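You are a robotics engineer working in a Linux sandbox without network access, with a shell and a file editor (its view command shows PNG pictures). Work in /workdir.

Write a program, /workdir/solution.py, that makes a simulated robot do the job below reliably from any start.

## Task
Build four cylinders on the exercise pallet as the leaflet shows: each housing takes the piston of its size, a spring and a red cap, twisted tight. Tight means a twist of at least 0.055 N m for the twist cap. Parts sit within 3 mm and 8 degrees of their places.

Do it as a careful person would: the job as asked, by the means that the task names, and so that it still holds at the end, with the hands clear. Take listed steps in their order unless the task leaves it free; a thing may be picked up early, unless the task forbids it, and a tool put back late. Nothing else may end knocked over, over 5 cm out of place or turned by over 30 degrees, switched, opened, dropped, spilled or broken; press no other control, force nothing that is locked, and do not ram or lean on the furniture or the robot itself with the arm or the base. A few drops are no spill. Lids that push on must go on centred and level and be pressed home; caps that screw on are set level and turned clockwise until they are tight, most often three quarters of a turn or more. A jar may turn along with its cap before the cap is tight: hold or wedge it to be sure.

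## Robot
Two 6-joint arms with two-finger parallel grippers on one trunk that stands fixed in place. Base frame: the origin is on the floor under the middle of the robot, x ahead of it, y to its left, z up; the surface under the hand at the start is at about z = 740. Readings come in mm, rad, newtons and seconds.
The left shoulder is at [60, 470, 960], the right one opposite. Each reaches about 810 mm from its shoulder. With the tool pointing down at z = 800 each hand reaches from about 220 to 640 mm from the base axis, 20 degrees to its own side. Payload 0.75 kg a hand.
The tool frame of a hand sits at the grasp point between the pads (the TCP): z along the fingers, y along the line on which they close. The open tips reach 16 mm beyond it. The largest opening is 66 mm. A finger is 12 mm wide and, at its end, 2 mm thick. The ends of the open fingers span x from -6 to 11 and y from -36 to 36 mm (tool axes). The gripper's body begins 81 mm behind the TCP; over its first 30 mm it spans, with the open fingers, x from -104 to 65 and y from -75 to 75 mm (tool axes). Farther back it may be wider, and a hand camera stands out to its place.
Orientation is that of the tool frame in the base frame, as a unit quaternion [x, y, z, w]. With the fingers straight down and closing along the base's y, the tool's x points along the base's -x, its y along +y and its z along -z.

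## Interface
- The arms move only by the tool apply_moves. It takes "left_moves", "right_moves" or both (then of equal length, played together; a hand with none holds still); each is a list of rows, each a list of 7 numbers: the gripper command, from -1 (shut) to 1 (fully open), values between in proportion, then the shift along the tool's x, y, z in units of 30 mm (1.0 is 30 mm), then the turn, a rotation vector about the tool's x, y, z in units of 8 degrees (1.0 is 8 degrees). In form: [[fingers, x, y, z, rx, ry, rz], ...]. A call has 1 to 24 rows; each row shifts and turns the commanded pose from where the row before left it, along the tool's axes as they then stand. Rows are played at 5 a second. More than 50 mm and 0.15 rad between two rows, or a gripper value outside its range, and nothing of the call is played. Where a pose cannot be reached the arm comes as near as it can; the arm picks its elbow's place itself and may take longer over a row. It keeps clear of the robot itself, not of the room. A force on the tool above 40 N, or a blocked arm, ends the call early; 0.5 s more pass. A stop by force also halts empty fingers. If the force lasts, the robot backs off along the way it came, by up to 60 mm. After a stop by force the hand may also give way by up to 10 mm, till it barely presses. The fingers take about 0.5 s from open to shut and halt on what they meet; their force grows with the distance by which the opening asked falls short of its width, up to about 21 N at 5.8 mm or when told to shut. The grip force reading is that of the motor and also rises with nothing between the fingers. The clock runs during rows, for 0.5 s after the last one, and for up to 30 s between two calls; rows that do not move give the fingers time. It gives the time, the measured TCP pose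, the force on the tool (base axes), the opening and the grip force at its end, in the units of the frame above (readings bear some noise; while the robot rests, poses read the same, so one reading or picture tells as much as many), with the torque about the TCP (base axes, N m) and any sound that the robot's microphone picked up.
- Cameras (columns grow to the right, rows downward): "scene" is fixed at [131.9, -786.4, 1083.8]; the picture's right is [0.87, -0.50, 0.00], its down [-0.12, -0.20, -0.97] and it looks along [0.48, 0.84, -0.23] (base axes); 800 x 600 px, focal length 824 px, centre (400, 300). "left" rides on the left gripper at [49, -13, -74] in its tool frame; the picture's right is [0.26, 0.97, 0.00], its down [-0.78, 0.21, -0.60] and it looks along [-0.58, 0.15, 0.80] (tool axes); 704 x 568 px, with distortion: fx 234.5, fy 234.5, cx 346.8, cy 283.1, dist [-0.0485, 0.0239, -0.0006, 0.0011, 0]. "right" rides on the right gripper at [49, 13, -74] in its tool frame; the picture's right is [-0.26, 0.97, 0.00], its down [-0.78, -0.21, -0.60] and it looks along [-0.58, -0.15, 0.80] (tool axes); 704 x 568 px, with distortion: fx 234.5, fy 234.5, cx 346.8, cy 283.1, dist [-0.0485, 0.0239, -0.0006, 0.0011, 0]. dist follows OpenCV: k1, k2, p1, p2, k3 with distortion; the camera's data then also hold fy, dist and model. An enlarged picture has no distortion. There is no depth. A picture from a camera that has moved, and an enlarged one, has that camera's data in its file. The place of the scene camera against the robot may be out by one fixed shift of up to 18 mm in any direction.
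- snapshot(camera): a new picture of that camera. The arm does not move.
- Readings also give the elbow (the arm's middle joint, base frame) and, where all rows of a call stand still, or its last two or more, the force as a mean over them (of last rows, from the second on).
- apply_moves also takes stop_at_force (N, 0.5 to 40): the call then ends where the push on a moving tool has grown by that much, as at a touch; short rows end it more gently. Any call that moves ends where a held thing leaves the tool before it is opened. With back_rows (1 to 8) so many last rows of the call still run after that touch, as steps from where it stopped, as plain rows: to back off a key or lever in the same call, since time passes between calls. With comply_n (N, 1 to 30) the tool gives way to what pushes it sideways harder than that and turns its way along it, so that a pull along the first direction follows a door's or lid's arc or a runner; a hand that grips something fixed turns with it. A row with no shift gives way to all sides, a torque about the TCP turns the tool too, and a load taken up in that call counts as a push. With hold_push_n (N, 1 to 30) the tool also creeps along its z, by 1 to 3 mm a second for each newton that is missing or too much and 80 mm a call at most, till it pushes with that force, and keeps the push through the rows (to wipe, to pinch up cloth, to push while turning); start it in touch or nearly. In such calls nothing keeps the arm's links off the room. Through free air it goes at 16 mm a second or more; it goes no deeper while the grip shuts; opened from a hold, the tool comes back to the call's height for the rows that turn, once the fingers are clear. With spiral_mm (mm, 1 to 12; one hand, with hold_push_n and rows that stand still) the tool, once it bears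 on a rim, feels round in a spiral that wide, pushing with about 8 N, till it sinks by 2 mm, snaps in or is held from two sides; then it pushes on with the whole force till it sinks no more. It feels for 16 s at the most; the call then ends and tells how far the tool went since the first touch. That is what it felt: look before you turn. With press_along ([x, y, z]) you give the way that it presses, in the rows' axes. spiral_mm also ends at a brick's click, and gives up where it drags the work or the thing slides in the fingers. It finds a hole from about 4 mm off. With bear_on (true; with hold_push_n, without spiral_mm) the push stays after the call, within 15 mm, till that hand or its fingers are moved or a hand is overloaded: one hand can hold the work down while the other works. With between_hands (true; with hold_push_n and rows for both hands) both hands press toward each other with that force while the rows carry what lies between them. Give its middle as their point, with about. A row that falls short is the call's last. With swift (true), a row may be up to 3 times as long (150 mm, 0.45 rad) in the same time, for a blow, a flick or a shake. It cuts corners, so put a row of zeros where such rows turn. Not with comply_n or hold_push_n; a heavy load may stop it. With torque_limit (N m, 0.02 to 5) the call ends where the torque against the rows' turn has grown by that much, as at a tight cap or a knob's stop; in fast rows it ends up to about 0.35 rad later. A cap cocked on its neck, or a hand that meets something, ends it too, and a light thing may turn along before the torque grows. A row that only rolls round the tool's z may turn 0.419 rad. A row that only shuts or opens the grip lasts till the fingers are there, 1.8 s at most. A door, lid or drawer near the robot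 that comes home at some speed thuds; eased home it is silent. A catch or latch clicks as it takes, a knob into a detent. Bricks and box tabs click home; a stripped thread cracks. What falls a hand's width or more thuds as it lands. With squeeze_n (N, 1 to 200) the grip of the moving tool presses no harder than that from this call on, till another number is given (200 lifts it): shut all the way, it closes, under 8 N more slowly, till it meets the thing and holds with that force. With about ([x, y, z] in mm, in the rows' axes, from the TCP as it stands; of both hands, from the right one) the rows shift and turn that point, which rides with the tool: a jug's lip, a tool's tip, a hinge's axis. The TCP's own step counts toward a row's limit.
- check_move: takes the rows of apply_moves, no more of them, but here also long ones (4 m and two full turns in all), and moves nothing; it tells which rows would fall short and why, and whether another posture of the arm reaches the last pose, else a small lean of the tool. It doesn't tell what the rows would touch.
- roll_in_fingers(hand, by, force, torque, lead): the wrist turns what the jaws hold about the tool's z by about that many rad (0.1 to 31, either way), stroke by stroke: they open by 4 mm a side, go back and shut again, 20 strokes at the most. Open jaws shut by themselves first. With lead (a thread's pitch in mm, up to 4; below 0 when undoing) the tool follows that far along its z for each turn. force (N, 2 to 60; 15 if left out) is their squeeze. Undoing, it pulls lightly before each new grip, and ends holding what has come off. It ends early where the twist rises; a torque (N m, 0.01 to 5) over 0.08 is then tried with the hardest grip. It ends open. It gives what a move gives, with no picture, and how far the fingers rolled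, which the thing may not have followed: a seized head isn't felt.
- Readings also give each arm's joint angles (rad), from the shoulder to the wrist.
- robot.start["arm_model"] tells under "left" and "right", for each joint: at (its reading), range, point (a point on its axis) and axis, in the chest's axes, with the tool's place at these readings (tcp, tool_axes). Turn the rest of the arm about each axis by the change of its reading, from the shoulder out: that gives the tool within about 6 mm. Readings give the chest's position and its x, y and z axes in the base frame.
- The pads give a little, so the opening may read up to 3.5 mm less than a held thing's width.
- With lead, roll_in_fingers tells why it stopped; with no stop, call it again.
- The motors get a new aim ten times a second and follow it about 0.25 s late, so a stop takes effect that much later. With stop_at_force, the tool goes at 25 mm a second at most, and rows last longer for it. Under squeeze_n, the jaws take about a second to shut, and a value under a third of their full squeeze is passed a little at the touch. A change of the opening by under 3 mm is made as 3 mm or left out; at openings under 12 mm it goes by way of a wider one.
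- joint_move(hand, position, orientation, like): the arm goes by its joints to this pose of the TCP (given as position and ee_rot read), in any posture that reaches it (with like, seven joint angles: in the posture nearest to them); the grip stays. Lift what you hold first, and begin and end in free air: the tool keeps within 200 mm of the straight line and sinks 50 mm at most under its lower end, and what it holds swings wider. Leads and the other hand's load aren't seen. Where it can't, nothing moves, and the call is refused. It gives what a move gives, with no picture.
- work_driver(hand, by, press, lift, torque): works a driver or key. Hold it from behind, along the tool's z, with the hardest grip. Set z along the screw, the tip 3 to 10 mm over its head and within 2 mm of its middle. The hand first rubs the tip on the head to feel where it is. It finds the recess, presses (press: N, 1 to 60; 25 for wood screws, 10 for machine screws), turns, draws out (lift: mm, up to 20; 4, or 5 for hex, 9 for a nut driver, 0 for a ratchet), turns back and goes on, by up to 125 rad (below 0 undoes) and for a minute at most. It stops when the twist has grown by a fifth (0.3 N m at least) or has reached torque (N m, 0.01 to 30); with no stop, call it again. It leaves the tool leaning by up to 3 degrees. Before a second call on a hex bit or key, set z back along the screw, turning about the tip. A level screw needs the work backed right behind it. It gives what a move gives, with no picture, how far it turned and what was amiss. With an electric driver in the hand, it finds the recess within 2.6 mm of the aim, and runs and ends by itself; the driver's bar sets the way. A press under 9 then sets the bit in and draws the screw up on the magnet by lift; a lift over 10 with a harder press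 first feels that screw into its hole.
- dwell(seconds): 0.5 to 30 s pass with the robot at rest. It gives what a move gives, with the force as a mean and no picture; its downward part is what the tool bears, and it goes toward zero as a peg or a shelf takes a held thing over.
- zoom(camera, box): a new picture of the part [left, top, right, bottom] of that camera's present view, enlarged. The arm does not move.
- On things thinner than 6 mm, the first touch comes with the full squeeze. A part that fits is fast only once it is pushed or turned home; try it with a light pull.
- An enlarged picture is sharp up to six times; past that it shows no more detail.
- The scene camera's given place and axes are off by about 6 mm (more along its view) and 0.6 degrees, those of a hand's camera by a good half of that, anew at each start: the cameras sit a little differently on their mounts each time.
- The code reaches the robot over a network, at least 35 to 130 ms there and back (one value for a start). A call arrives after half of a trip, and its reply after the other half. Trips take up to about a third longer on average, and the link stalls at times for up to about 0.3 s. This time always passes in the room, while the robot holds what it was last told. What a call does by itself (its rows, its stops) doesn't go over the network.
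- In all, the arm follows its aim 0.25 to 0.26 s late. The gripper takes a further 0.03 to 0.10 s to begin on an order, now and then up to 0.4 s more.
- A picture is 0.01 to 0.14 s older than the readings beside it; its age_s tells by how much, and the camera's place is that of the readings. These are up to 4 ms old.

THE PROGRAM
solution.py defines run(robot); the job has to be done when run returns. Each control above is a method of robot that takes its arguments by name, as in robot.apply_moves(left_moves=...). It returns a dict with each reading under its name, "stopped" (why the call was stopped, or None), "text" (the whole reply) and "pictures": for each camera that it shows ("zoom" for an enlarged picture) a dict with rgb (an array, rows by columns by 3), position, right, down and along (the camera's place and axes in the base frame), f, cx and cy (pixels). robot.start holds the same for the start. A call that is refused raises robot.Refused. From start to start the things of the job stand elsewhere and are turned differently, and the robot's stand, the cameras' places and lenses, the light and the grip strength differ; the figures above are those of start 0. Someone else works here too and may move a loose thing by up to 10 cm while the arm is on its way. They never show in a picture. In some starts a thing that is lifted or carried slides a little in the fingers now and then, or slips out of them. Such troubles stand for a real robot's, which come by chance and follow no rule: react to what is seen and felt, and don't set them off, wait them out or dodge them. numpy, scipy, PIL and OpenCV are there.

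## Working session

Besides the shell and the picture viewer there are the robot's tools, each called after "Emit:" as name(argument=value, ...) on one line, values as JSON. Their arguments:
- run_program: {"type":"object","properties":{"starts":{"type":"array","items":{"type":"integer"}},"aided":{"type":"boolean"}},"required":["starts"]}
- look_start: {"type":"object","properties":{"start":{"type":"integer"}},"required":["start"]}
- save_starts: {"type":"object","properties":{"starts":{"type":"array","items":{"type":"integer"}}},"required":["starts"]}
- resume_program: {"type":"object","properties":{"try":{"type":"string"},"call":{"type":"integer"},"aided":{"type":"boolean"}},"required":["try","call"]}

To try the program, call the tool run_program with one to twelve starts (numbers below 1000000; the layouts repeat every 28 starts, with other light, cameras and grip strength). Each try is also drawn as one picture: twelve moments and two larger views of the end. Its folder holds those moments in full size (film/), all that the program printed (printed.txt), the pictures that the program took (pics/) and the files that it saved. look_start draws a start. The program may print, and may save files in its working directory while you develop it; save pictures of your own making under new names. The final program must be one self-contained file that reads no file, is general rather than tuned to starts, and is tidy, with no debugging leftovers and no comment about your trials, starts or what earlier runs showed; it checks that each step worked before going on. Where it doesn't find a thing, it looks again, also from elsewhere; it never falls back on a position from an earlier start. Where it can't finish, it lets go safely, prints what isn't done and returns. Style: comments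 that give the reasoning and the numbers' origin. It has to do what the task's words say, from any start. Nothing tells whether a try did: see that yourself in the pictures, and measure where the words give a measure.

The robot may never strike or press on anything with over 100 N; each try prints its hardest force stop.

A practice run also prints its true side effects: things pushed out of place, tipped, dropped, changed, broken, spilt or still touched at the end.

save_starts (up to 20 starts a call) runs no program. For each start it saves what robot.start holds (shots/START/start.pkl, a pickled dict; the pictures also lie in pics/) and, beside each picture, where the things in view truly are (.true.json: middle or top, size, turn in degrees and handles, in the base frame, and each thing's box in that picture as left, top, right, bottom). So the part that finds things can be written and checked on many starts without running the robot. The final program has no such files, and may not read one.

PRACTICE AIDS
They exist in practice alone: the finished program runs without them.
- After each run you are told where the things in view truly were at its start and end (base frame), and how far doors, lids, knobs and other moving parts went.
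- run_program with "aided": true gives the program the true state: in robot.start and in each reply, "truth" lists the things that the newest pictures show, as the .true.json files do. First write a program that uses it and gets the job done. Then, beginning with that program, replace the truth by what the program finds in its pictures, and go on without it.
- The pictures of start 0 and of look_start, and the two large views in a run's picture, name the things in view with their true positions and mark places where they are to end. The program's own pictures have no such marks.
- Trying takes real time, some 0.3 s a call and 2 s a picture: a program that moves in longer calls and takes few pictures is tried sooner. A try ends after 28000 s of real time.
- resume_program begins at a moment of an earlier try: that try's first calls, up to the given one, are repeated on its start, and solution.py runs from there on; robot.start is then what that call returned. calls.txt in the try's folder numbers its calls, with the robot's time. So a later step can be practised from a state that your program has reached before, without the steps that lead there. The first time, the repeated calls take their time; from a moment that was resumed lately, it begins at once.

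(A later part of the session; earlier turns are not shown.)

```bash
cd /workdir && sed -n 420,500p src/i_job.py && cat src/d_arm.py && cat src/e_room.py
```

```text
            return self.confirm(pocket)
        self.twists[pocket] = []
        if arm.held is None:
            self.misses = 0
            self.take(self.seek(kind), pocket)
            return False
        route = arm.span == kind.width and way_in(self.room, arm, kind, arm.held.pose, pocket)
        if not route or self.misses >= 4:
            self.set_down(arm, pocket)
        elif self.insert(arm, pocket, route[1]):
            built.append(Part(kind, pose(p=self.room.floor(pocket) + UP * kind.seat)))
            self.release(arm)
        else:
            self.misses += 1
            arm.rise(25)
        return False

    def carry_out(self, pocket, step):
        shaken, self.room.tried = False, []
        for _ in range(50):
            try:
                if shaken:
                    self.recover()
                    shaken = False
                if self.advance(pocket, step):
                    return
            except (Mishap, self.arm.robot.Refused) as mishap:
                note("MISHAP", mishap)  # DEV
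                shaken = True
        raise Unfinished(f"the {LEAFLET[pocket][step].name} would not go into the {pocket} pocket")

    def work(self):
        if self.room.pallet is None:  # DEV
            self.room.pallet = calibrate(self.arms[::-1])  # DEV
        #FINAL self.room.pallet = calibrate(self.arms[::-1])
        for step, pocket in itertools.product(range(4), LEAFLET):
            if len(self.room.built[pocket]) > step:  # DEV
                continue  # DEV
            self.checkpoint(f"{step} {pocket}")  # DEV
            self.carry_out(pocket, step)
        self.checkpoint("end")  # DEV

    def leave(self):
        """Put down whatever is still held, and take the hand away."""
        arm = self.arm
        for _ in range(3):
            with suppress(Mishap, Unfinished, arm.robot.Refused):
                if arm.held or arm.adrift:
                    self.recover()
                if arm.held:
                    self.set_down(arm, next(iter(LEAFLET)))
                if self.room.pallet is None:
                    return sweep(arm, arm.home)
                return self.travel(arm, arm.home)

    def report(self):
        for pocket, kinds in LEAFLET.items():
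            lacking = [kind.name for kind in kinds[len(self.room.built[pocket]):]]
            if lacking:
                print(f"Not done: the {pocket} cylinder lacks its {', '.join(lacking)}.")
            elif self.gain(pocket) < TIGHT:
                print(f"Not sure: the {pocket} cap is on and was turned, but not felt to be tight.")
            else:
                print(f"The {pocket} cylinder is built; its cap took {self.gain(pocket):.2f} N m.")


def run(robot):
    job = Job(robot)
    try:
        job.work()
    except (Unfinished, Mishap, robot.Refused) as reason:
        print(f"Stopped: {reason}.")
    finally:
        job.leave()
        job.report()
from c_parts import *  # DEV
# ---------------------------------------------------------------- the arms
# Lengths as robot.start["arm_model"] gives them. All six joints are counted
# here alike for both arms: three about z, three about y.

SHOULDER = {"left": np.array([60.0, 470, 960]), "right": np.array([60.0, -470, 960])}
UPPER, FORE, WRIST = np.array([59.55, 0, 300]), 300.0, 199.7
TIP = pose(p=(2.5, 0, 16))  # the hand's frame in the tool's
# The joints' ends, and the ranges for planning: these leave room for corrections,
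# and keep the elbow and the wrist from getting straight.
ENDS = np.array([[-3.05, -1.81, 0.22, -3.05, 0.02, -3.05], [3.05, 1.22, 3.1, 3.05, 2.19, 3.05]])
RANGES = np.array([[-2.7, -1.7, 0.48, -2.7, 0.25, -2.7], [2.7, 1.2, 2.95, 2.7, 2.1, 2.7]])
# A joint moves only once its aim leads it by its band of friction (rad), and
# bears a load by leading further (N m per rad). Both are from the readings.
BAND = np.array([2.0, 17, 10.5, 3.5, 3.5, 3.5]) / 1000
STIFFNESS = np.array([67.0, 235, 270, 15, 122, 10])


def about_y(a):
    return np.array([[np.cos(a), 0, np.sin(a)], [0, 1, 0], [-np.sin(a), 0, np.cos(a)]])


def about_z(a):
    return np.array([[np.cos(a), -np.sin(a), 0], [np.sin(a), np.cos(a), 0], [0, 0, 1]])


def forward(side, q):
    A = about_z(q[0]) @ about_y(q[1])
    B = A @ about_y(q[2])
    R = B @ about_z(q[3]) @ about_y(q[4]) @ about_z(q[5])
    return pose(R, SHOULDER[side] + A @ UPPER + B[:, 2] * FORE + R[:, 2] * WRIST)


def inverse(side, T):
    """The joints for a pose of the tool; out of reach, the elbow is straight."""
    w = T[:3, 3] - T[:3, 2] * WRIST - SHOULDER[side]
    upper, kink = norm(UPPER), np.arctan2(UPPER[0], UPPER[2])
    bend = np.arccos(np.clip((w @ w - upper ** 2 - FORE ** 2) / (2 * upper * FORE), -1, 1))
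    az = np.arctan2(w[1], w[0])
    lift = np.arctan2(np.hypot(*w[:2]), w[2]) - np.arctan2(FORE * np.sin(bend), upper + FORE * np.cos(bend))
    M = (about_z(az) @ about_y(lift + bend)).T @ T[:3, :3]
    return np.array([az, lift - kink, bend + kink, np.arctan2(M[1, 2], M[0, 2]),
                     np.arccos(np.clip(M[2, 2], -1, 1)), np.arctan2(M[2, 1], -M[2, 0])])


def within(q, bounds):
    return (q > bounds[0]).all() and (q < bounds[1]).all()


def leaning(az, lean, roll=0.0):
    """Axes of a hand that points down, leaning toward az, its camera below."""
    return about_z(az) @ about_y(np.pi - lean) @ about_z(roll)


def camera_of(picture):
    axes = np.c_[picture["right"], picture["down"], picture["along"]]
    return pose(Rotation.from_matrix(axes).as_matrix(), picture["position"])


class Mishap(Exception):
    """Something went wrong that another try may mend."""


class Arm:
    def __init__(self, robot, side):
        self.robot, self.side = robot, side
        self.errors = np.zeros(12)  # joint offsets, turn of the camera, shift of the shoulder
        self.read(robot.start)
        self.lens = {k: v for k, v in robot.start["pictures"][side].items() if k != "rgb"}
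        self.size = np.array(robot.start["pictures"][side]["rgb"].shape[1::-1], float)
        self.given_mount = inv(self.hand) @ camera_of(self.lens)
        self.aim, self.opening = forward(side, self.q), 66.0
        self.sag = np.array([0, -0.012, 0, 0, -0.002, 0])  # the middle of each band, learnt as it goes
        self.way = np.zeros(6)  # the way each joint last moved
        self.adrift = False
        self.home = pose(leaning(0, 0), [330, 0.7 * SHOULDER[side][1], 900])
        self.table = np.full(3, 128.0)  # the table's colour in its camera
        self.held = None  # the part in the fingers, its pose in the hand's frame
        self.span = 0.0  # its width between them

    def read(self, reply):
        """The joints are worked out from the tool's pose, which reads finer than they do."""
        R = Rotation.from_quat(reply[self.side + "_ee_rot"]).as_matrix()
        self.q = inverse(self.side, pose(R, reply[self.side + "_position"]))
        self.width = reply[self.side + "_width"]
        self.reply = reply

    def hand_at(self, q, errors=None):
        e = self.errors if errors is None else errors
        return shifted(forward(self.side, q + e[:6]), e[9:]) @ TIP

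    def mount(self, errors=None):
        return pose(rot((self.errors if errors is None else errors)[6:9])) @ self.given_mount

    @property
    def hand(self):
        return self.hand_at(self.q)

    @property
    def load(self):
        """The held part, in the base frame."""
        return Part(self.held.kind, self.hand @ self.held.pose)

    def joints(self, H):
        return inverse(self.side, shifted(H @ inv(TIP), -self.errors[9:])) - self.errors[:6]

    def reaches(self, H):
        return within(self.joints(H), RANGES)

    def bearing(self, p):
        """The azimuth of a point, seen from the shoulder."""
        return np.arctan2(p[1] - SHOULDER[self.side][1], p[0] - SHOULDER[self.side][0])

    def slant(self, p, outward=0.6):
        """A way down to p, per mm of height, on which waist, shoulder and elbow
        all keep moving, so that none rests somewhere within its band."""
        return outward * (level(self.bearing(p)) + level(self.bearing(p) + np.pi / 2) / 3) - UP

    def play(self, aims, **options):
        """Send the tool's commanded pose through these poses, a row to each."""
        poses, rows = [self.aim], []
        for T in aims:
            d, a = apart(poses[-1], T)
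            n = int(max(d / 48, a / 0.14)) + 1  # a row's limits are 50 mm and 0.15 rad
            poses += [between(poses[-1], T, (k + 1) / n) for k in range(n)]
        for A, B in zip(poses, poses[1:]):
            if not within(inverse(self.side, B), ENDS):
                raise Mishap("a joint would come to its end")
            step = inv(A) @ B
            rows.append([float(x) for x in (self.opening / 33 - 1, *step[:3, 3] / 30, *rotvec(step[:3, :3]) / (8 * DEG))])
        for k in range(0, len(rows), 24):
            self.read(self.robot.apply_moves(**{self.side + "_moves": rows[k:k + 24]}, **options))
            self.aim = poses[min(k + 24, len(rows))]
            if self.reply["stopped"]:
                self.halted()
            if "out of reach" in self.reply["text"]:
                self.fall_short()

    def aim_for(self, q):
        return forward(self.side, np.clip(q, ENDS[0] + 0.01, ENDS[1] - 0.01))

    def halted(self):
        """After a stop the commanded pose is the measured one."""
        self.aim, self.way = self.aim_for(self.q), np.zeros(6)
        raise Mishap(self.reply["stopped"])

    def fall_short(self):
        """The robot has then changed its commanded pose, which can only be guessed until anchor sets it."""
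        self.aim, self.way, self.adrift = self.aim_for(self.q + self.sag), np.zeros(6), True
        raise Mishap("the arm fell short")

    def anchor(self):
        """Set the commanded pose outright. The hand must be in free air."""
        quaternion = Rotation.from_matrix(self.aim[:3, :3]).as_quat()
        self.read(self.robot.joint_move(hand=self.side, position=self.aim[:3, 3].tolist(), orientation=quaternion.tolist(),
                                        like=self.reply[self.side + "_joint angles"]))
        self.adrift = False
        if self.reply["stopped"]:
            self.halted()

    def follow(self, path):
        """Lead the joints along a path of readings."""
        aims, last = [], self.q
        for q in path:
            moving = abs(q - last) > 0.0009
            self.way = np.where(moving, np.sign(q - last), self.way)
            last = np.where(moving, q, last)
            aims.append(self.aim_for(q + self.sag + self.way * BAND))
        self.play(aims + aims[-1:])
        d, a = apart(self.hand, self.hand_at(path[-1]))
        if d > 15 or a > 0.05: note("LAG", self.side, d, a)  # DEV
        if (d > 35 or a > 0.1) and not self.adrift:  # friction makes half of that at the most
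            self.fall_short()
        self.sag += 0.15 * np.clip(path[-1] - self.q, -0.02, 0.02)

    def arc(self, q, lift=0.0):
        """Joints on the way to q, easing in and out at 5 rows a second. The
        shoulder rises by lift (rad) first, and comes down last."""
        d, a = apart(self.hand, self.hand_at(q))
        n = int(max(d / 30, a / 0.09, abs(q - self.q).max() / 0.12) + 25 * lift) + 2
        t = np.linspace(0, 1, n + 1)[1:, None]
        along = (1 - np.cos(np.pi * t)) / 2
        if lift:
            along = (1 - np.cos(np.pi * np.clip(1.25 * t - 0.125, 0, 1))) / 2
        return list(self.q + (q - self.q) * along - lift * np.sin(np.pi * t) * np.eye(6)[1])

    def line(self, A, B, step):
        """Joints on the straight way from A to B, step mm apart."""
        d, a = apart(A, B)
        n = int(max(d / step, a / 0.06)) + 1
        return [self.joints(between(A, B, (k + 1) / n)) for k in range(n)]

    def glide(self, H, step=6.0):
        self.follow(self.line(self.hand, H, step))

    def rise(self, height):
        self.glide(shifted(self.hand, UP * height), 5)

    @property
    def lag(self):
        """How far the hand is above its command. Each mm that it grows at a touch is about 0.7 N."""
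        return self.hand[2, 3] - self.aim[2, 3]

    def shift(self, d, step=3.0):
        """Shift the command alone: the wrist's aims then pick up no noise."""
        n = int(norm(d) / step) + 1
        self.play([shifted(self.aim, np.multiply(d, (k + 1) / n)) for k in range(n)])

    def home_in(self, H, way, bounds, point=(0, 0, 0)):
        """Bring a point of the hand down the way to where H has it. A small correcting step would leave
        some joints stuck and jerk others, so after a miss it backs off and comes
        down again with its command corrected. True once it is within bounds (outward, sideways, up)."""
        def missing():
            return apply(self.hand, point) - apply(H, point)

        if missing()[2] > 10:
            self.glide(shifted(H, -10 * way))
        for _ in range(7):
            # A good part of each miss is chance, so it is corrected by two thirds.
            end = shifted(self.aim, -missing() * (1 if missing()[2] > 6 else 0.67))
            aims = [shifted(end, -way * h) for h in (14, 10, 6.5, 3.5, 1.2, 0)]
            if missing()[2] > 6:
                aims = aims[2:]
            else:  # each joint's aim has to cross its band before the joint turns back
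                now = inverse(self.side, self.aim)
                back = inverse(self.side, aims[0]) - now
                slack = np.clip(4 * back, -2 * BAND, 2 * BAND) - [0, 0.004, 0, 0, 0, 0]
                aims = [forward(self.side, now + slack + back * t) for t in (0.3, 0.7, 1)] + aims
            self.play(aims)
            miss = missing() @ about_z(self.bearing(H[:3, 3]))
            note("    home", miss)  # DEV
            if (abs(miss) < bounds).all():
                return True
        return False

    def bearing_down(self, H, force, onward=None):
        """The aim at which the hand stands at H and presses straight down with
        this force, its joints on the point of moving toward the pose onward."""
        q = self.joints(H)
        lever = np.array([H[2, 3] - self.hand_at(q + 1e-4 * e)[2, 3] for e in np.eye(6)]) * 10  # in m
        way = 0 if onward is None else np.clip((self.joints(onward) - q) / 0.002, -1, 1)
        return forward(self.side, q + self.sag + way * np.minimum(BAND, 0.008) + force * lever / STIFFNESS)

    def twist(self, p):
        """The torque on the tool about the upright through p, in N m; it includes the joints' friction."""
        lever = ((self.hand @ inv(TIP))[:3, 3] - p) / 1000
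        return (self.reply[self.side + "_ft_torque"] + np.cross(lever, self.reply[self.side + "_force"]))[2]

    def fingers(self, opening, squeeze=200):
        self.opening = min(opening, 66.0)
        self.play([self.aim] * 3, squeeze_n=squeeze)

    def look(self, point=None, half=None):
        """A picture; given a point, enlarged to half mm on each side of it."""
        if point is None:
            picture = self.robot.snapshot(camera=self.side)["pictures"][self.side]
        else:
            L = self.lens
            d = apply(inv(self.hand @ self.mount()), point)
            across = unit(np.cross([0, 1, 0], d))
            rim = [d + s * half * v for v in (across, unit(np.cross(d, across))) for s in (1, -1)]
            K = np.array([[L["f"], 0, L["cx"]], [0, L["fy"], L["cy"]], [0, 0, 1]])
            uv = cv2.projectPoints(np.array(rim), np.zeros(3), np.zeros(3), K, np.array(L["dist"]))[0][:, 0]
            box = self.size * np.clip((np.ptp(uv, axis=0) / self.size).max(), 1 / 6, 0.99)  # sharp up to six times
            corner = np.clip((uv.min(0) + uv.max(0) - box) / 2, 0, self.size - box - 0.01)
            picture = self.robot.zoom(camera=self.side, box=[float(x) for x in (*corner, *corner + box)])["pictures"]["zoom"]
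        view = View(picture, self.hand @ self.mount(), self.table)
        view.covers = [(Fingers(self.width), self.hand)]
        return view
from d_arm import *  # DEV
# ---------------------------------------------------------------- keeping clear

# The pallet in its holder, as three boxes: half length, half width and top.
HOLDER = ((105, 82, 753), (100, 75, 775), (84, 58, PLATE))
WALL = 595.0  # the table ends at a wall 600 mm to the left of the pallet's middle
BODY = 155.0  # check_move finds the hand clear of the robot's body when all of it is ahead of this x


@cache
def hand_points(width):
    """Points on the hand's skin. Past the fingers, the sizes are those given
    for the gripper's body and seen in the scene camera's pictures, with 3 mm to spare."""
    P = []
    for side, d in itertools.product((1, -1), (0, 3, 6, 10, 15, 21, 28, 36, 46, 60)):
        C = np.array(finger_corners(side, width, d)[4:])
        P += [*C, *(C[:2] + C[2:]) / 2]
    for xs, half, zs in (((33, 65), 31, (-73, -104)),  # the camera
                         ((-33, 28), 78, (-94, -127)),  # the rails
                         ((-109, -70), 28, (-119, -165)),  # the bracket across from the camera
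                         ((-35, 35), 35, (-170, -250))):  # the wrist
        P += itertools.product(xs, np.linspace(-half, half, 7), zs)
    return np.array(P, float)


class Room:
    """What the hands must keep clear of."""

    def __init__(self):
        self.pallet = None
        self.loose = []
        self.built = {pocket: [] for pocket in POCKETS}
        self.tried = []  # the hand's poses in the grasps made for the present step

    @property
    def parts(self):
        return sum(self.built.values(), self.loose)

    def floor(self, pocket):
        return apply(self.pallet, [*POCKETS[pocket], -POCKET])

    def tried_on(self, part):
        return [H for H in self.tried if norm(H[:3, 3] - part.middle) < 25]

    def fixtures(self, P):
        """The distance of each point from the holder, the leaflet, the wall and the robot's body."""
        Q = apply(inv(self.pallet), P)
        gaps = [outside((abs(Q[:, :2]) - [length, width]).max(1), P[:, 2] - top) for length, width, top in HOLDER]
        # The leaflet stands 190 mm or more behind the pallet's middle and leans back by 30 degrees.
        front = (190 - Q[:, 0]) * np.cos(30 * DEG) + (P[:, 2] - TABLE) * np.sin(30 * DEG)
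        return np.min(gaps + [outside(abs(Q[:, 1]) - 200, front), WALL - Q[:, 1], P[:, 0] - BODY], 0)

    def clearance(self, P, spare=()):
        """The least distance of these points from all but the spared parts."""
        gaps = [P[:, 2].min() - TABLE, self.fixtures(P).min()]
        gaps += [part.distance(P) for part in self.parts
                 if part not in spare and norm(P - part.middle, axis=1).min() < 50]
        return min(gaps)

    def covers(self, spare=()):
        """The parts that may hide others in a picture."""
        return [(part.kind.shape, part.pose) for part in self.parts if part not in spare]
```

```bash
cd /workdir && cat src/f_finding.py && cat src/h_planning.py
```

```text
from e_room import *  # DEV
# ---------------------------------------------------------------- finding parts


def disc(r):
    a = np.arange(-int(r), int(r) + 1)
    return (np.hypot(*np.meshgrid(a, a)) <= r).astype(np.uint8)


def mean_in(mask, r):
    return cv2.filter2D(mask.astype(np.float32), -1, disc(r) / disc(r).sum())


class Ground:
    """A picture laid flat at the height of its middle, a cell to the mm."""

    def __init__(self, view, middle, half):
        steps = np.arange(-half, half + 1.0)
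        self.points = middle + np.stack(np.meshgrid(steps, steps, [0], indexing="ij"), -1)[:, :, 0]
        self.seen = view.shows(self.points.reshape(-1, 3)).reshape(len(steps), -1)
        blur = 0.3 * view.f / view.depth(middle)
        self.rgb = view.sample(cv2.GaussianBlur(view.rgb, (0, 0), blur), view.pixel(self.points))
        self.seen &= self.rgb.any(-1)  # the corners that undistorting leaves empty
        self.colour = colours(self.rgb, view.table)

    def shows(self, p, r):
        """Whether all within r of p is in the picture."""
        near = norm(self.points - p, axis=-1) < r
        return near.sum() > 3 * r * r and self.seen[near].all()

    def spots(self, kind):
        """Patches of the kind's colour and size as (score, point), the clearest first."""
        colour = self.colour
        if kind is SPRING:  # the ground shows through it: it is only darker than what is round it
            light = colour["light"].astype(np.float32)
            mask = cv2.morphologyEx(light, cv2.MORPH_CLOSE, disc(11)) - light > 0.22
            mask &= mean_in(colour["blue"] | colour["green"] | colour["brass"] | colour["red"], 3) < 0.1
        else:
            mask = colour[kind.shape.colour]
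        mask, r = mask & self.seen, kind.spot
        near, far = 1.3 * r + 6, 1.3 * r + 12
        around = (mean_in(mask, far) * far ** 2 - mean_in(mask, near) * near ** 2) / (far ** 2 - near ** 2)
        score = cv2.GaussianBlur(mean_in(mask, r) - around, (0, 0), 2)
        peaks = (score == cv2.dilate(score, disc(r + 5))) & (score > 0.3) & (mean_in(self.seen, r + 4) > 0.97)
        return sorted(zip(score[peaks], self.points[peaks]), key=SCORE, reverse=True)

    def gaps(self):
        """For each cell, how far it is from the board or anything else on the table."""
        taken = (mean_in(self.seen & ~self.colour["table"], 1.5) > 0.6).astype(np.uint8)
        return cv2.distanceTransform(1 - taken, cv2.DIST_L2, 3).clip(0, 30) - cv2.distanceTransform(taken, cv2.DIST_L2, 3).clip(0, 30)


def sight(view, kind, T, reach, tilts, depth):
    """Fit a part within reach mm of pose T, and depth mm nearer or farther."""
    guesses = tipped(T, kind.middle, tilts)
    if kind is SPRING:
        guesses = [G @ pose(about_z(k * np.pi / 3)) for G in guesses for k in range(6)]
    return view.find(kind.shape, view.at_depths(guesses, kind.middle, (-depth, 0, depth)), reach, kind.grain)


def identify(view, kind, p):
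    """Fit a part at a spot, however it rests. The first fit may have got only
    the widest part of its outline right, so tilts round that one are tried too."""
    def worth(fit):  # a bare disc also fits upside down
        return fit[0] * (kind is SPRING or fit[1][2, 2] > -0.7)

    first = max((sight(view, kind, pose(p=p - kind.middle), 10, [tilt], 7) for tilt in kind.tilts), key=worth)
    if kind is SPRING or first[0] < 0.25:
        return first
    return max(first, sight(view, kind, first[1], 5, ((0, 1), (6, 6), (12, 12), (18, 18)), 3), key=worth)


def tinted(view, kind, T):
    """The share of the part's body, at pose T, that has its colour in the picture."""
    if kind is SPRING:
        return 1.0
    P = apply(T, np.concatenate([ring(0.8 * r, z, step=r / 3)[:, :3] for r, z0, z1 in kind.hull for z in np.arange(z0 + 1, z1, 3)]))
    return colours(view.sample(view.rgb, view.pixel(P)[None]), view.table, 0.7)[kind.shape.colour].mean()


def coiled_round(view, T):
    """Whether a spring stands round the rod of the piston at pose T. Beside a bare rod the colour
    changes smoothly, and this measure of its kinks is about 0.1; a wire makes it 0.2 to 0.7."""
    level_with_top = T[:3, 3] + 20.5 * UP
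    toward = np.arctan2(*(view.eye - level_with_top)[1::-1])
    across = np.arange(4.7, 7.7, 0.15)[:, None] * level(toward + np.pi / 2)
    P = np.array([level_with_top + d * level(toward) + side * across for d in np.arange(-2.5, 2.6, 0.5) for side in (1, -1)])
    lines = view.sample(view.smooth, view.pixel(P)) / np.sqrt(view.table + 8)
    return np.median(norm(lines[:, 8:] + lines[:, :-8] - 2 * lines[:, 4:-4], axis=-1).max(1)) > 0.15


def end_bare(view, kind, T):
    """Whether the end of the piston's rod shows all round: a spring that stood too high would cross it."""
    P = apply(T, ring(2.9, 24.4, step=0.3)[:, :3])
    return colours(view.sample(view.rgb, view.pixel(P)[None]), view.table, 0.7)[kind.shape.colour].mean() > 0.93


def settled(part, eye, trust):
    """What stands on a flat surface is quite upright, and what lies on the table rests on it: a few
    degrees are the fit's error, and so is a distance from the eye that is more than trust mm out."""
    axis, height = part.pose[:3, 2], part.lowest - TABLE
    if abs(axis[2]) > np.cos(5 * DEG):
        part.pose = turned(part.pose, swing(axis, UP * np.sign(axis[2])), part.middle)
    elif height < 4:
        ray = eye - part.middle
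        part.pose = shifted(part.pose, ray / ray[2] * (np.clip(height, -trust, trust) - height))
    return part
from g_calibration import *  # DEV
# ---------------------------------------------------------------- planning
# The fingers always close across a part's axis. What counts then is the pitch,
# the angle between the hand and that axis: it is the hand's lean once the part
# is upright, and the far pockets are within reach only with a good lean.

PRESS = 22.0  # N on a cap while it is turned; with the joints' friction it stays short of the stop at 40
SPREAD = 28  # the fingers' opening on a cap's top, which leaves each 4 mm to its edge
STAGES = ((-175, 0), (-175, -65), (-175, 65), (-230, 0))  # bare table that both arms reach, from the pallet


@dataclass
class Grasp:
    cost: float
    arm: Arm
    hand: np.ndarray
    way: np.ndarray  # the way in, per mm of height
    span: float
    opening: float


def gripping(kind, turn, pitch, past):
    """The hand's pose in the part's frame."""
    R = leaning(turn, pitch)
    return pose(R, UP * kind.grip + R[:, 2] * past)


def carrying(X, foot, az, tilt, toward):
    """The pose of a hand that leans toward az and puts the foot of a part
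    held as X there, the part's top tipped toward another azimuth."""
    R = swing(X[:3, 2], UP)
    R = rot(tilt * level(toward + np.pi / 2)) @ about_z(az + np.pi / 2 - np.arctan2(R[1, 1], R[0, 1])) @ R
    return pose(R, foot - R @ X[:3, 3])


def strain(arm, H):
    """A cost for a pose: the forearm's roll is the softest joint, near a straight wrist
    or elbow small steps take large turns, the shoulder ends soon, and a hand turned round comes in backward."""
    q = arm.joints(H)
    return 1.2 * abs(q[3]) + np.maximum([0.45 - q[4], 0.9 - q[2], q[1] - 1.16, abs(q[5]) - 0.8], 0) @ [7, 4, 80, 0.8]


def reaches_along(arm, H, way):
    return all(arm.reaches(shifted(H, -way * back)) for back in (-3, 40))


def way_in(room, arm, kind, X, pocket):
    """The best (cost, azimuth of the hand) for setting in a part held as X; None if there is none."""
    floor, options = room.floor(pocket), []
    for turn in np.arange(-70, 71, 10) * DEG:
        az = arm.bearing(floor) + turn
        H = carrying(X, floor + UP * kind.safe, az, kind.dip, arm.bearing(floor))
        lean = angle(H[:3, 2], -UP) / DEG  # past 50 degrees the camera is too low to see into the housing
        if lean < 50 and reaches_along(arm, H, arm.slant(floor)):
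            options.append((2 * abs(turn) + strain(arm, H) + 0.4 * max(0, lean - 40), az, H))
    for cost, az, H in sorted(options, key=SCORE):
        if room.clearance(apply(H, hand_points(kind.width + 14)), room.built[pocket]) > 3:
            return cost, az
    return None


def frames(part):
    """The part's frame with its y level; for a spring, with either end as its top."""
    axis = part.pose[:3, 2]
    for z in (axis, -axis) if part.kind is SPRING else (axis,):
        y = unit(np.cross(UP, z)) if abs(z[2]) < 0.9999 else np.array([0, 1.0, 0])
        yield pose(np.c_[np.cross(y, z), y, z], part.middle - z * part.kind.middle[2])


def proper_grips(room, arm, part, pocket):
    """The hand's poses that take the part as it is set in, as (cost of the way onward, pose, width)."""
    kind = part.kind
    # Straight in if it can be, and with some degrees to spare; else by way of
    # the table, where a part can be stood up, or at the least turned round.
    direct = {pitch: way_in(room, arm, kind, inv(gripping(kind, 0, pitch * DEG, kind.past)), pocket) for pitch in range(5, 60, 5)}
    onward = {pitch: 22 for pitch in range(-110, 111, 10)}
    onward |= {pitch: 12 + 0.2 * max(0, abs(pitch - 25) - 30) for pitch in range(-30, 71, 5)}
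    onward |= {pitch: route[0] + (12, 1, 0)[sum(bool(direct.get(pitch + d)) for d in (-5, 5))]
               for pitch, route in direct.items() if route}
    for F, turn, pitch in itertools.product(frames(part), range(0, 360, 15), onward):
        H = F @ gripping(kind, turn * DEG, pitch * DEG, kind.past)
        lean = angle(H[:3, 2], -UP)
        if lean < 53 * DEG and abs(H[2, 1]) < 0.52:  # else the camera or a fingertip would touch the table
            if part.lies:  # a leaning fingertip then reaches low enough with its corner
                H = F @ gripping(kind, turn * DEG, pitch * DEG, kind.past * (1 - np.sin(lean) - abs(H[2, 1])))
            yield onward[pitch], H, kind.width


def makeshift_grips(part):
    """The same for grips that only serve to fetch a lying part from where the hand can hardly turn: end to
    end, or on a piston's disc. The fingers close on a level line, their lower corners 2.2 mm over the table.
    If they close askew, the part turns or is held by its corners."""
    heading = np.arctan2(part.pose[1, 2], part.pose[0, 2])
    leans = np.outer([1, -1], [10, 20, 30, 35, 40, 43, 45, 47, 49]).ravel() * DEG
    for (height, span, turn), side, askew, lean in itertools.product(
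            part.kind.makeshifts if part.lies else (), (0, 180), range(-42, 43, 7), leans):
        az = heading + (turn + side + askew) * DEG
        p = apply(part.pose, UP * height) + 4 * np.sin(lean) * level(az)
        p[2] = max(part.lowest + 2.2 + 5.05 * abs(np.sin(lean)), 0 if turn else p[2] - 3)
        yield 26 + 0.008 * askew ** 2, pose(leaning(az, lean), p), span


def approach(room, arm, part, H, span):
    """The best way in and opening for the hand's pose H, as a Grasp; None if it would hit something."""
    p, best = H[:3, 3], None
    ways = arm.slant(p), arm.slant(p, 0.3), H[:3, 2] / -H[2, 2], -UP
    for (i, way), (j, spare) in itertools.product(enumerate(ways), enumerate((16, 11, 7))):
        cost = 0.4 * i + 0.6 * j
        if (best and cost >= best.cost) or not reaches_along(arm, H, way):
            continue
        P = apply(H, hand_points(span + spare))
        P = np.concatenate([P - way * back for back in (0, 4, 8, 13, 19, 27, 38)])
        hard, soft = room.clearance(P, [part]), part.headroom(P)
        own = part.distance(P)
        # The edge of the board or a hose only nudges a finger aside.
        cost += 2.5 * max(0, 4 - hard) + 1.5 * max(0, 3 - soft) + 1.5 * max(0, 3.5 - own)
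        if hard > 1 and soft > -4 and own > 1 and (not best or cost < best.cost):
            best = Grasp(cost, arm, H, way, span, span + spare)
    return best


def plan(room, arms, part, pocket):
    """The best grasp on a part that is meant for this pocket; None if there is none."""
    options, best = [], None
    for arm in arms:
        for cost, H, span in (*proper_grips(room, arm, part, pocket), *makeshift_grips(part)):
            if arm.reaches(H):
                again = sum(apart(H, failed)[1] < 25 * DEG for failed in room.tried_on(part))
                cost += strain(arm, H) + 8 * abs(H[2, 1]) + 2 * abs(angle(H[:3, 2], -UP) - 22 * DEG) + 5 * again
                options.append((cost, arm, H, span))
    for cost, arm, H, span in sorted(options, key=SCORE):
        if best and cost >= best.cost:
            break
        grasp = approach(room, arm, part, H, span)
        if grasp and (not best or grasp.cost + cost < best.cost):
            best = grasp
            best.cost += cost
    return best


def way_down(room, arms, arm, pocket):
    """The hand's pose that sets the held part down on the table for a better
    grasp: on its foot, or so nearly that it rights itself, or else lying."""
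    kind, X = arm.held.kind, arm.held.pose
    stages = [apply(room.pallet, [x, y, TABLE - PLATE]) for x, y in STAGES]
    space = [min([70] + [norm(part.middle - p) for part in room.loose]) for p in stages]
    stages = [p for p, free in zip(stages, space) if free == max(space)]
    lying = sorted(itertools.product(range(-16, 33, 8), range(-36, 37, 12)), key=norm)
    for tilt, spin in [(0, 0), (6, 0), (12, 0), (18, 0)] + [(kind.tilts[-1][0] + more, spin) for more, spin in lying]:
        R = about_y(tilt * DEG) @ about_z(spin * DEG - np.arctan2(X[2, 1], X[2, 0]))  # tipped so as to bring the hand upright
        options = []
        for stage in stages if tilt < 45 else stages[:1]:
            parts = [Part(kind, pose(about_z(az * DEG) @ R, stage)) for az in range(0, 360, 20)]
            poses = [shifted(part.pose, UP * (TABLE - part.lowest)) @ inv(X) for part in parts]
            poses = sorted((H for H in poses if reaches_along(arm, H, -UP)
                            and room.clearance(apply(H, hand_points(arm.span + 14))) > 1.2), key=lambda H: strain(arm, H))
            for H in poses if tilt > 45 else poses[:1]:  # a standing part is the same from all sides
                grasp = plan(room, arms, Part(kind, H @ X if tilt > 45 else pose(p=stage)), pocket)
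                options.append((strain(arm, H) + (grasp.cost if grasp else 99), H))
        if options:
            return min(options, key=SCORE)[1]
    return None


def lookout(room, arms, pocket):
    """An arm and its pose for a slanting look into a pocket's housing, between the fingers. The first arm is preferred."""
    top, options = room.floor(pocket) + 25 * UP, []
    for arm, lean in itertools.product(arms, range(15, 45, 5)):
        R = leaning(arm.bearing(top), lean * DEG)
        H = pose(R, top - 50 * R[:, 2])
        if arm.reaches(H):
            options.append((lean + 8 * strain(arm, H) + 7 * arms.index(arm), arm, H))
    return min(options, key=SCORE)[1:]


def strokes(room, arms, pocket):
    """The arm, and its poses 4 degrees apart, for turning this pocket's cap by 52 degrees
    clockwise. The first arm is preferred. A leaning fingertip bears with its lower corner."""
    top, options = apply(room.built[pocket][-1].pose, UP * CAP.shape.height), []
    for arm, lean, turn in itertools.product(arms, range(15, 50, 5), range(-30, 31, 10)):
        axes = [leaning(arm.bearing(top) + (turn + a) * DEG, lean * DEG) for a in range(26, -27, -4)]
        poses = [pose(R, top - R @ [5.05, 0, 0]) for R in axes]
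        if all(reaches_along(arm, H, arm.slant(top)) and within(inverse(arm.side, arm.bearing_down(H, PRESS)), RANGES)
               and room.clearance(apply(H, hand_points(SPREAD)), room.built[pocket]) > 3 for H in (poses[0], poses[-1])):
            cost = max(strain(arm, H) for H in poses) + abs(turn * DEG) + abs(lean - 25) * DEG + 1.5 * arms.index(arm)
            options.append((cost, arm, poses))
    if not options:
        raise Unfinished("neither hand can twist a cap")
    return min(options, key=SCORE)[1:]
```

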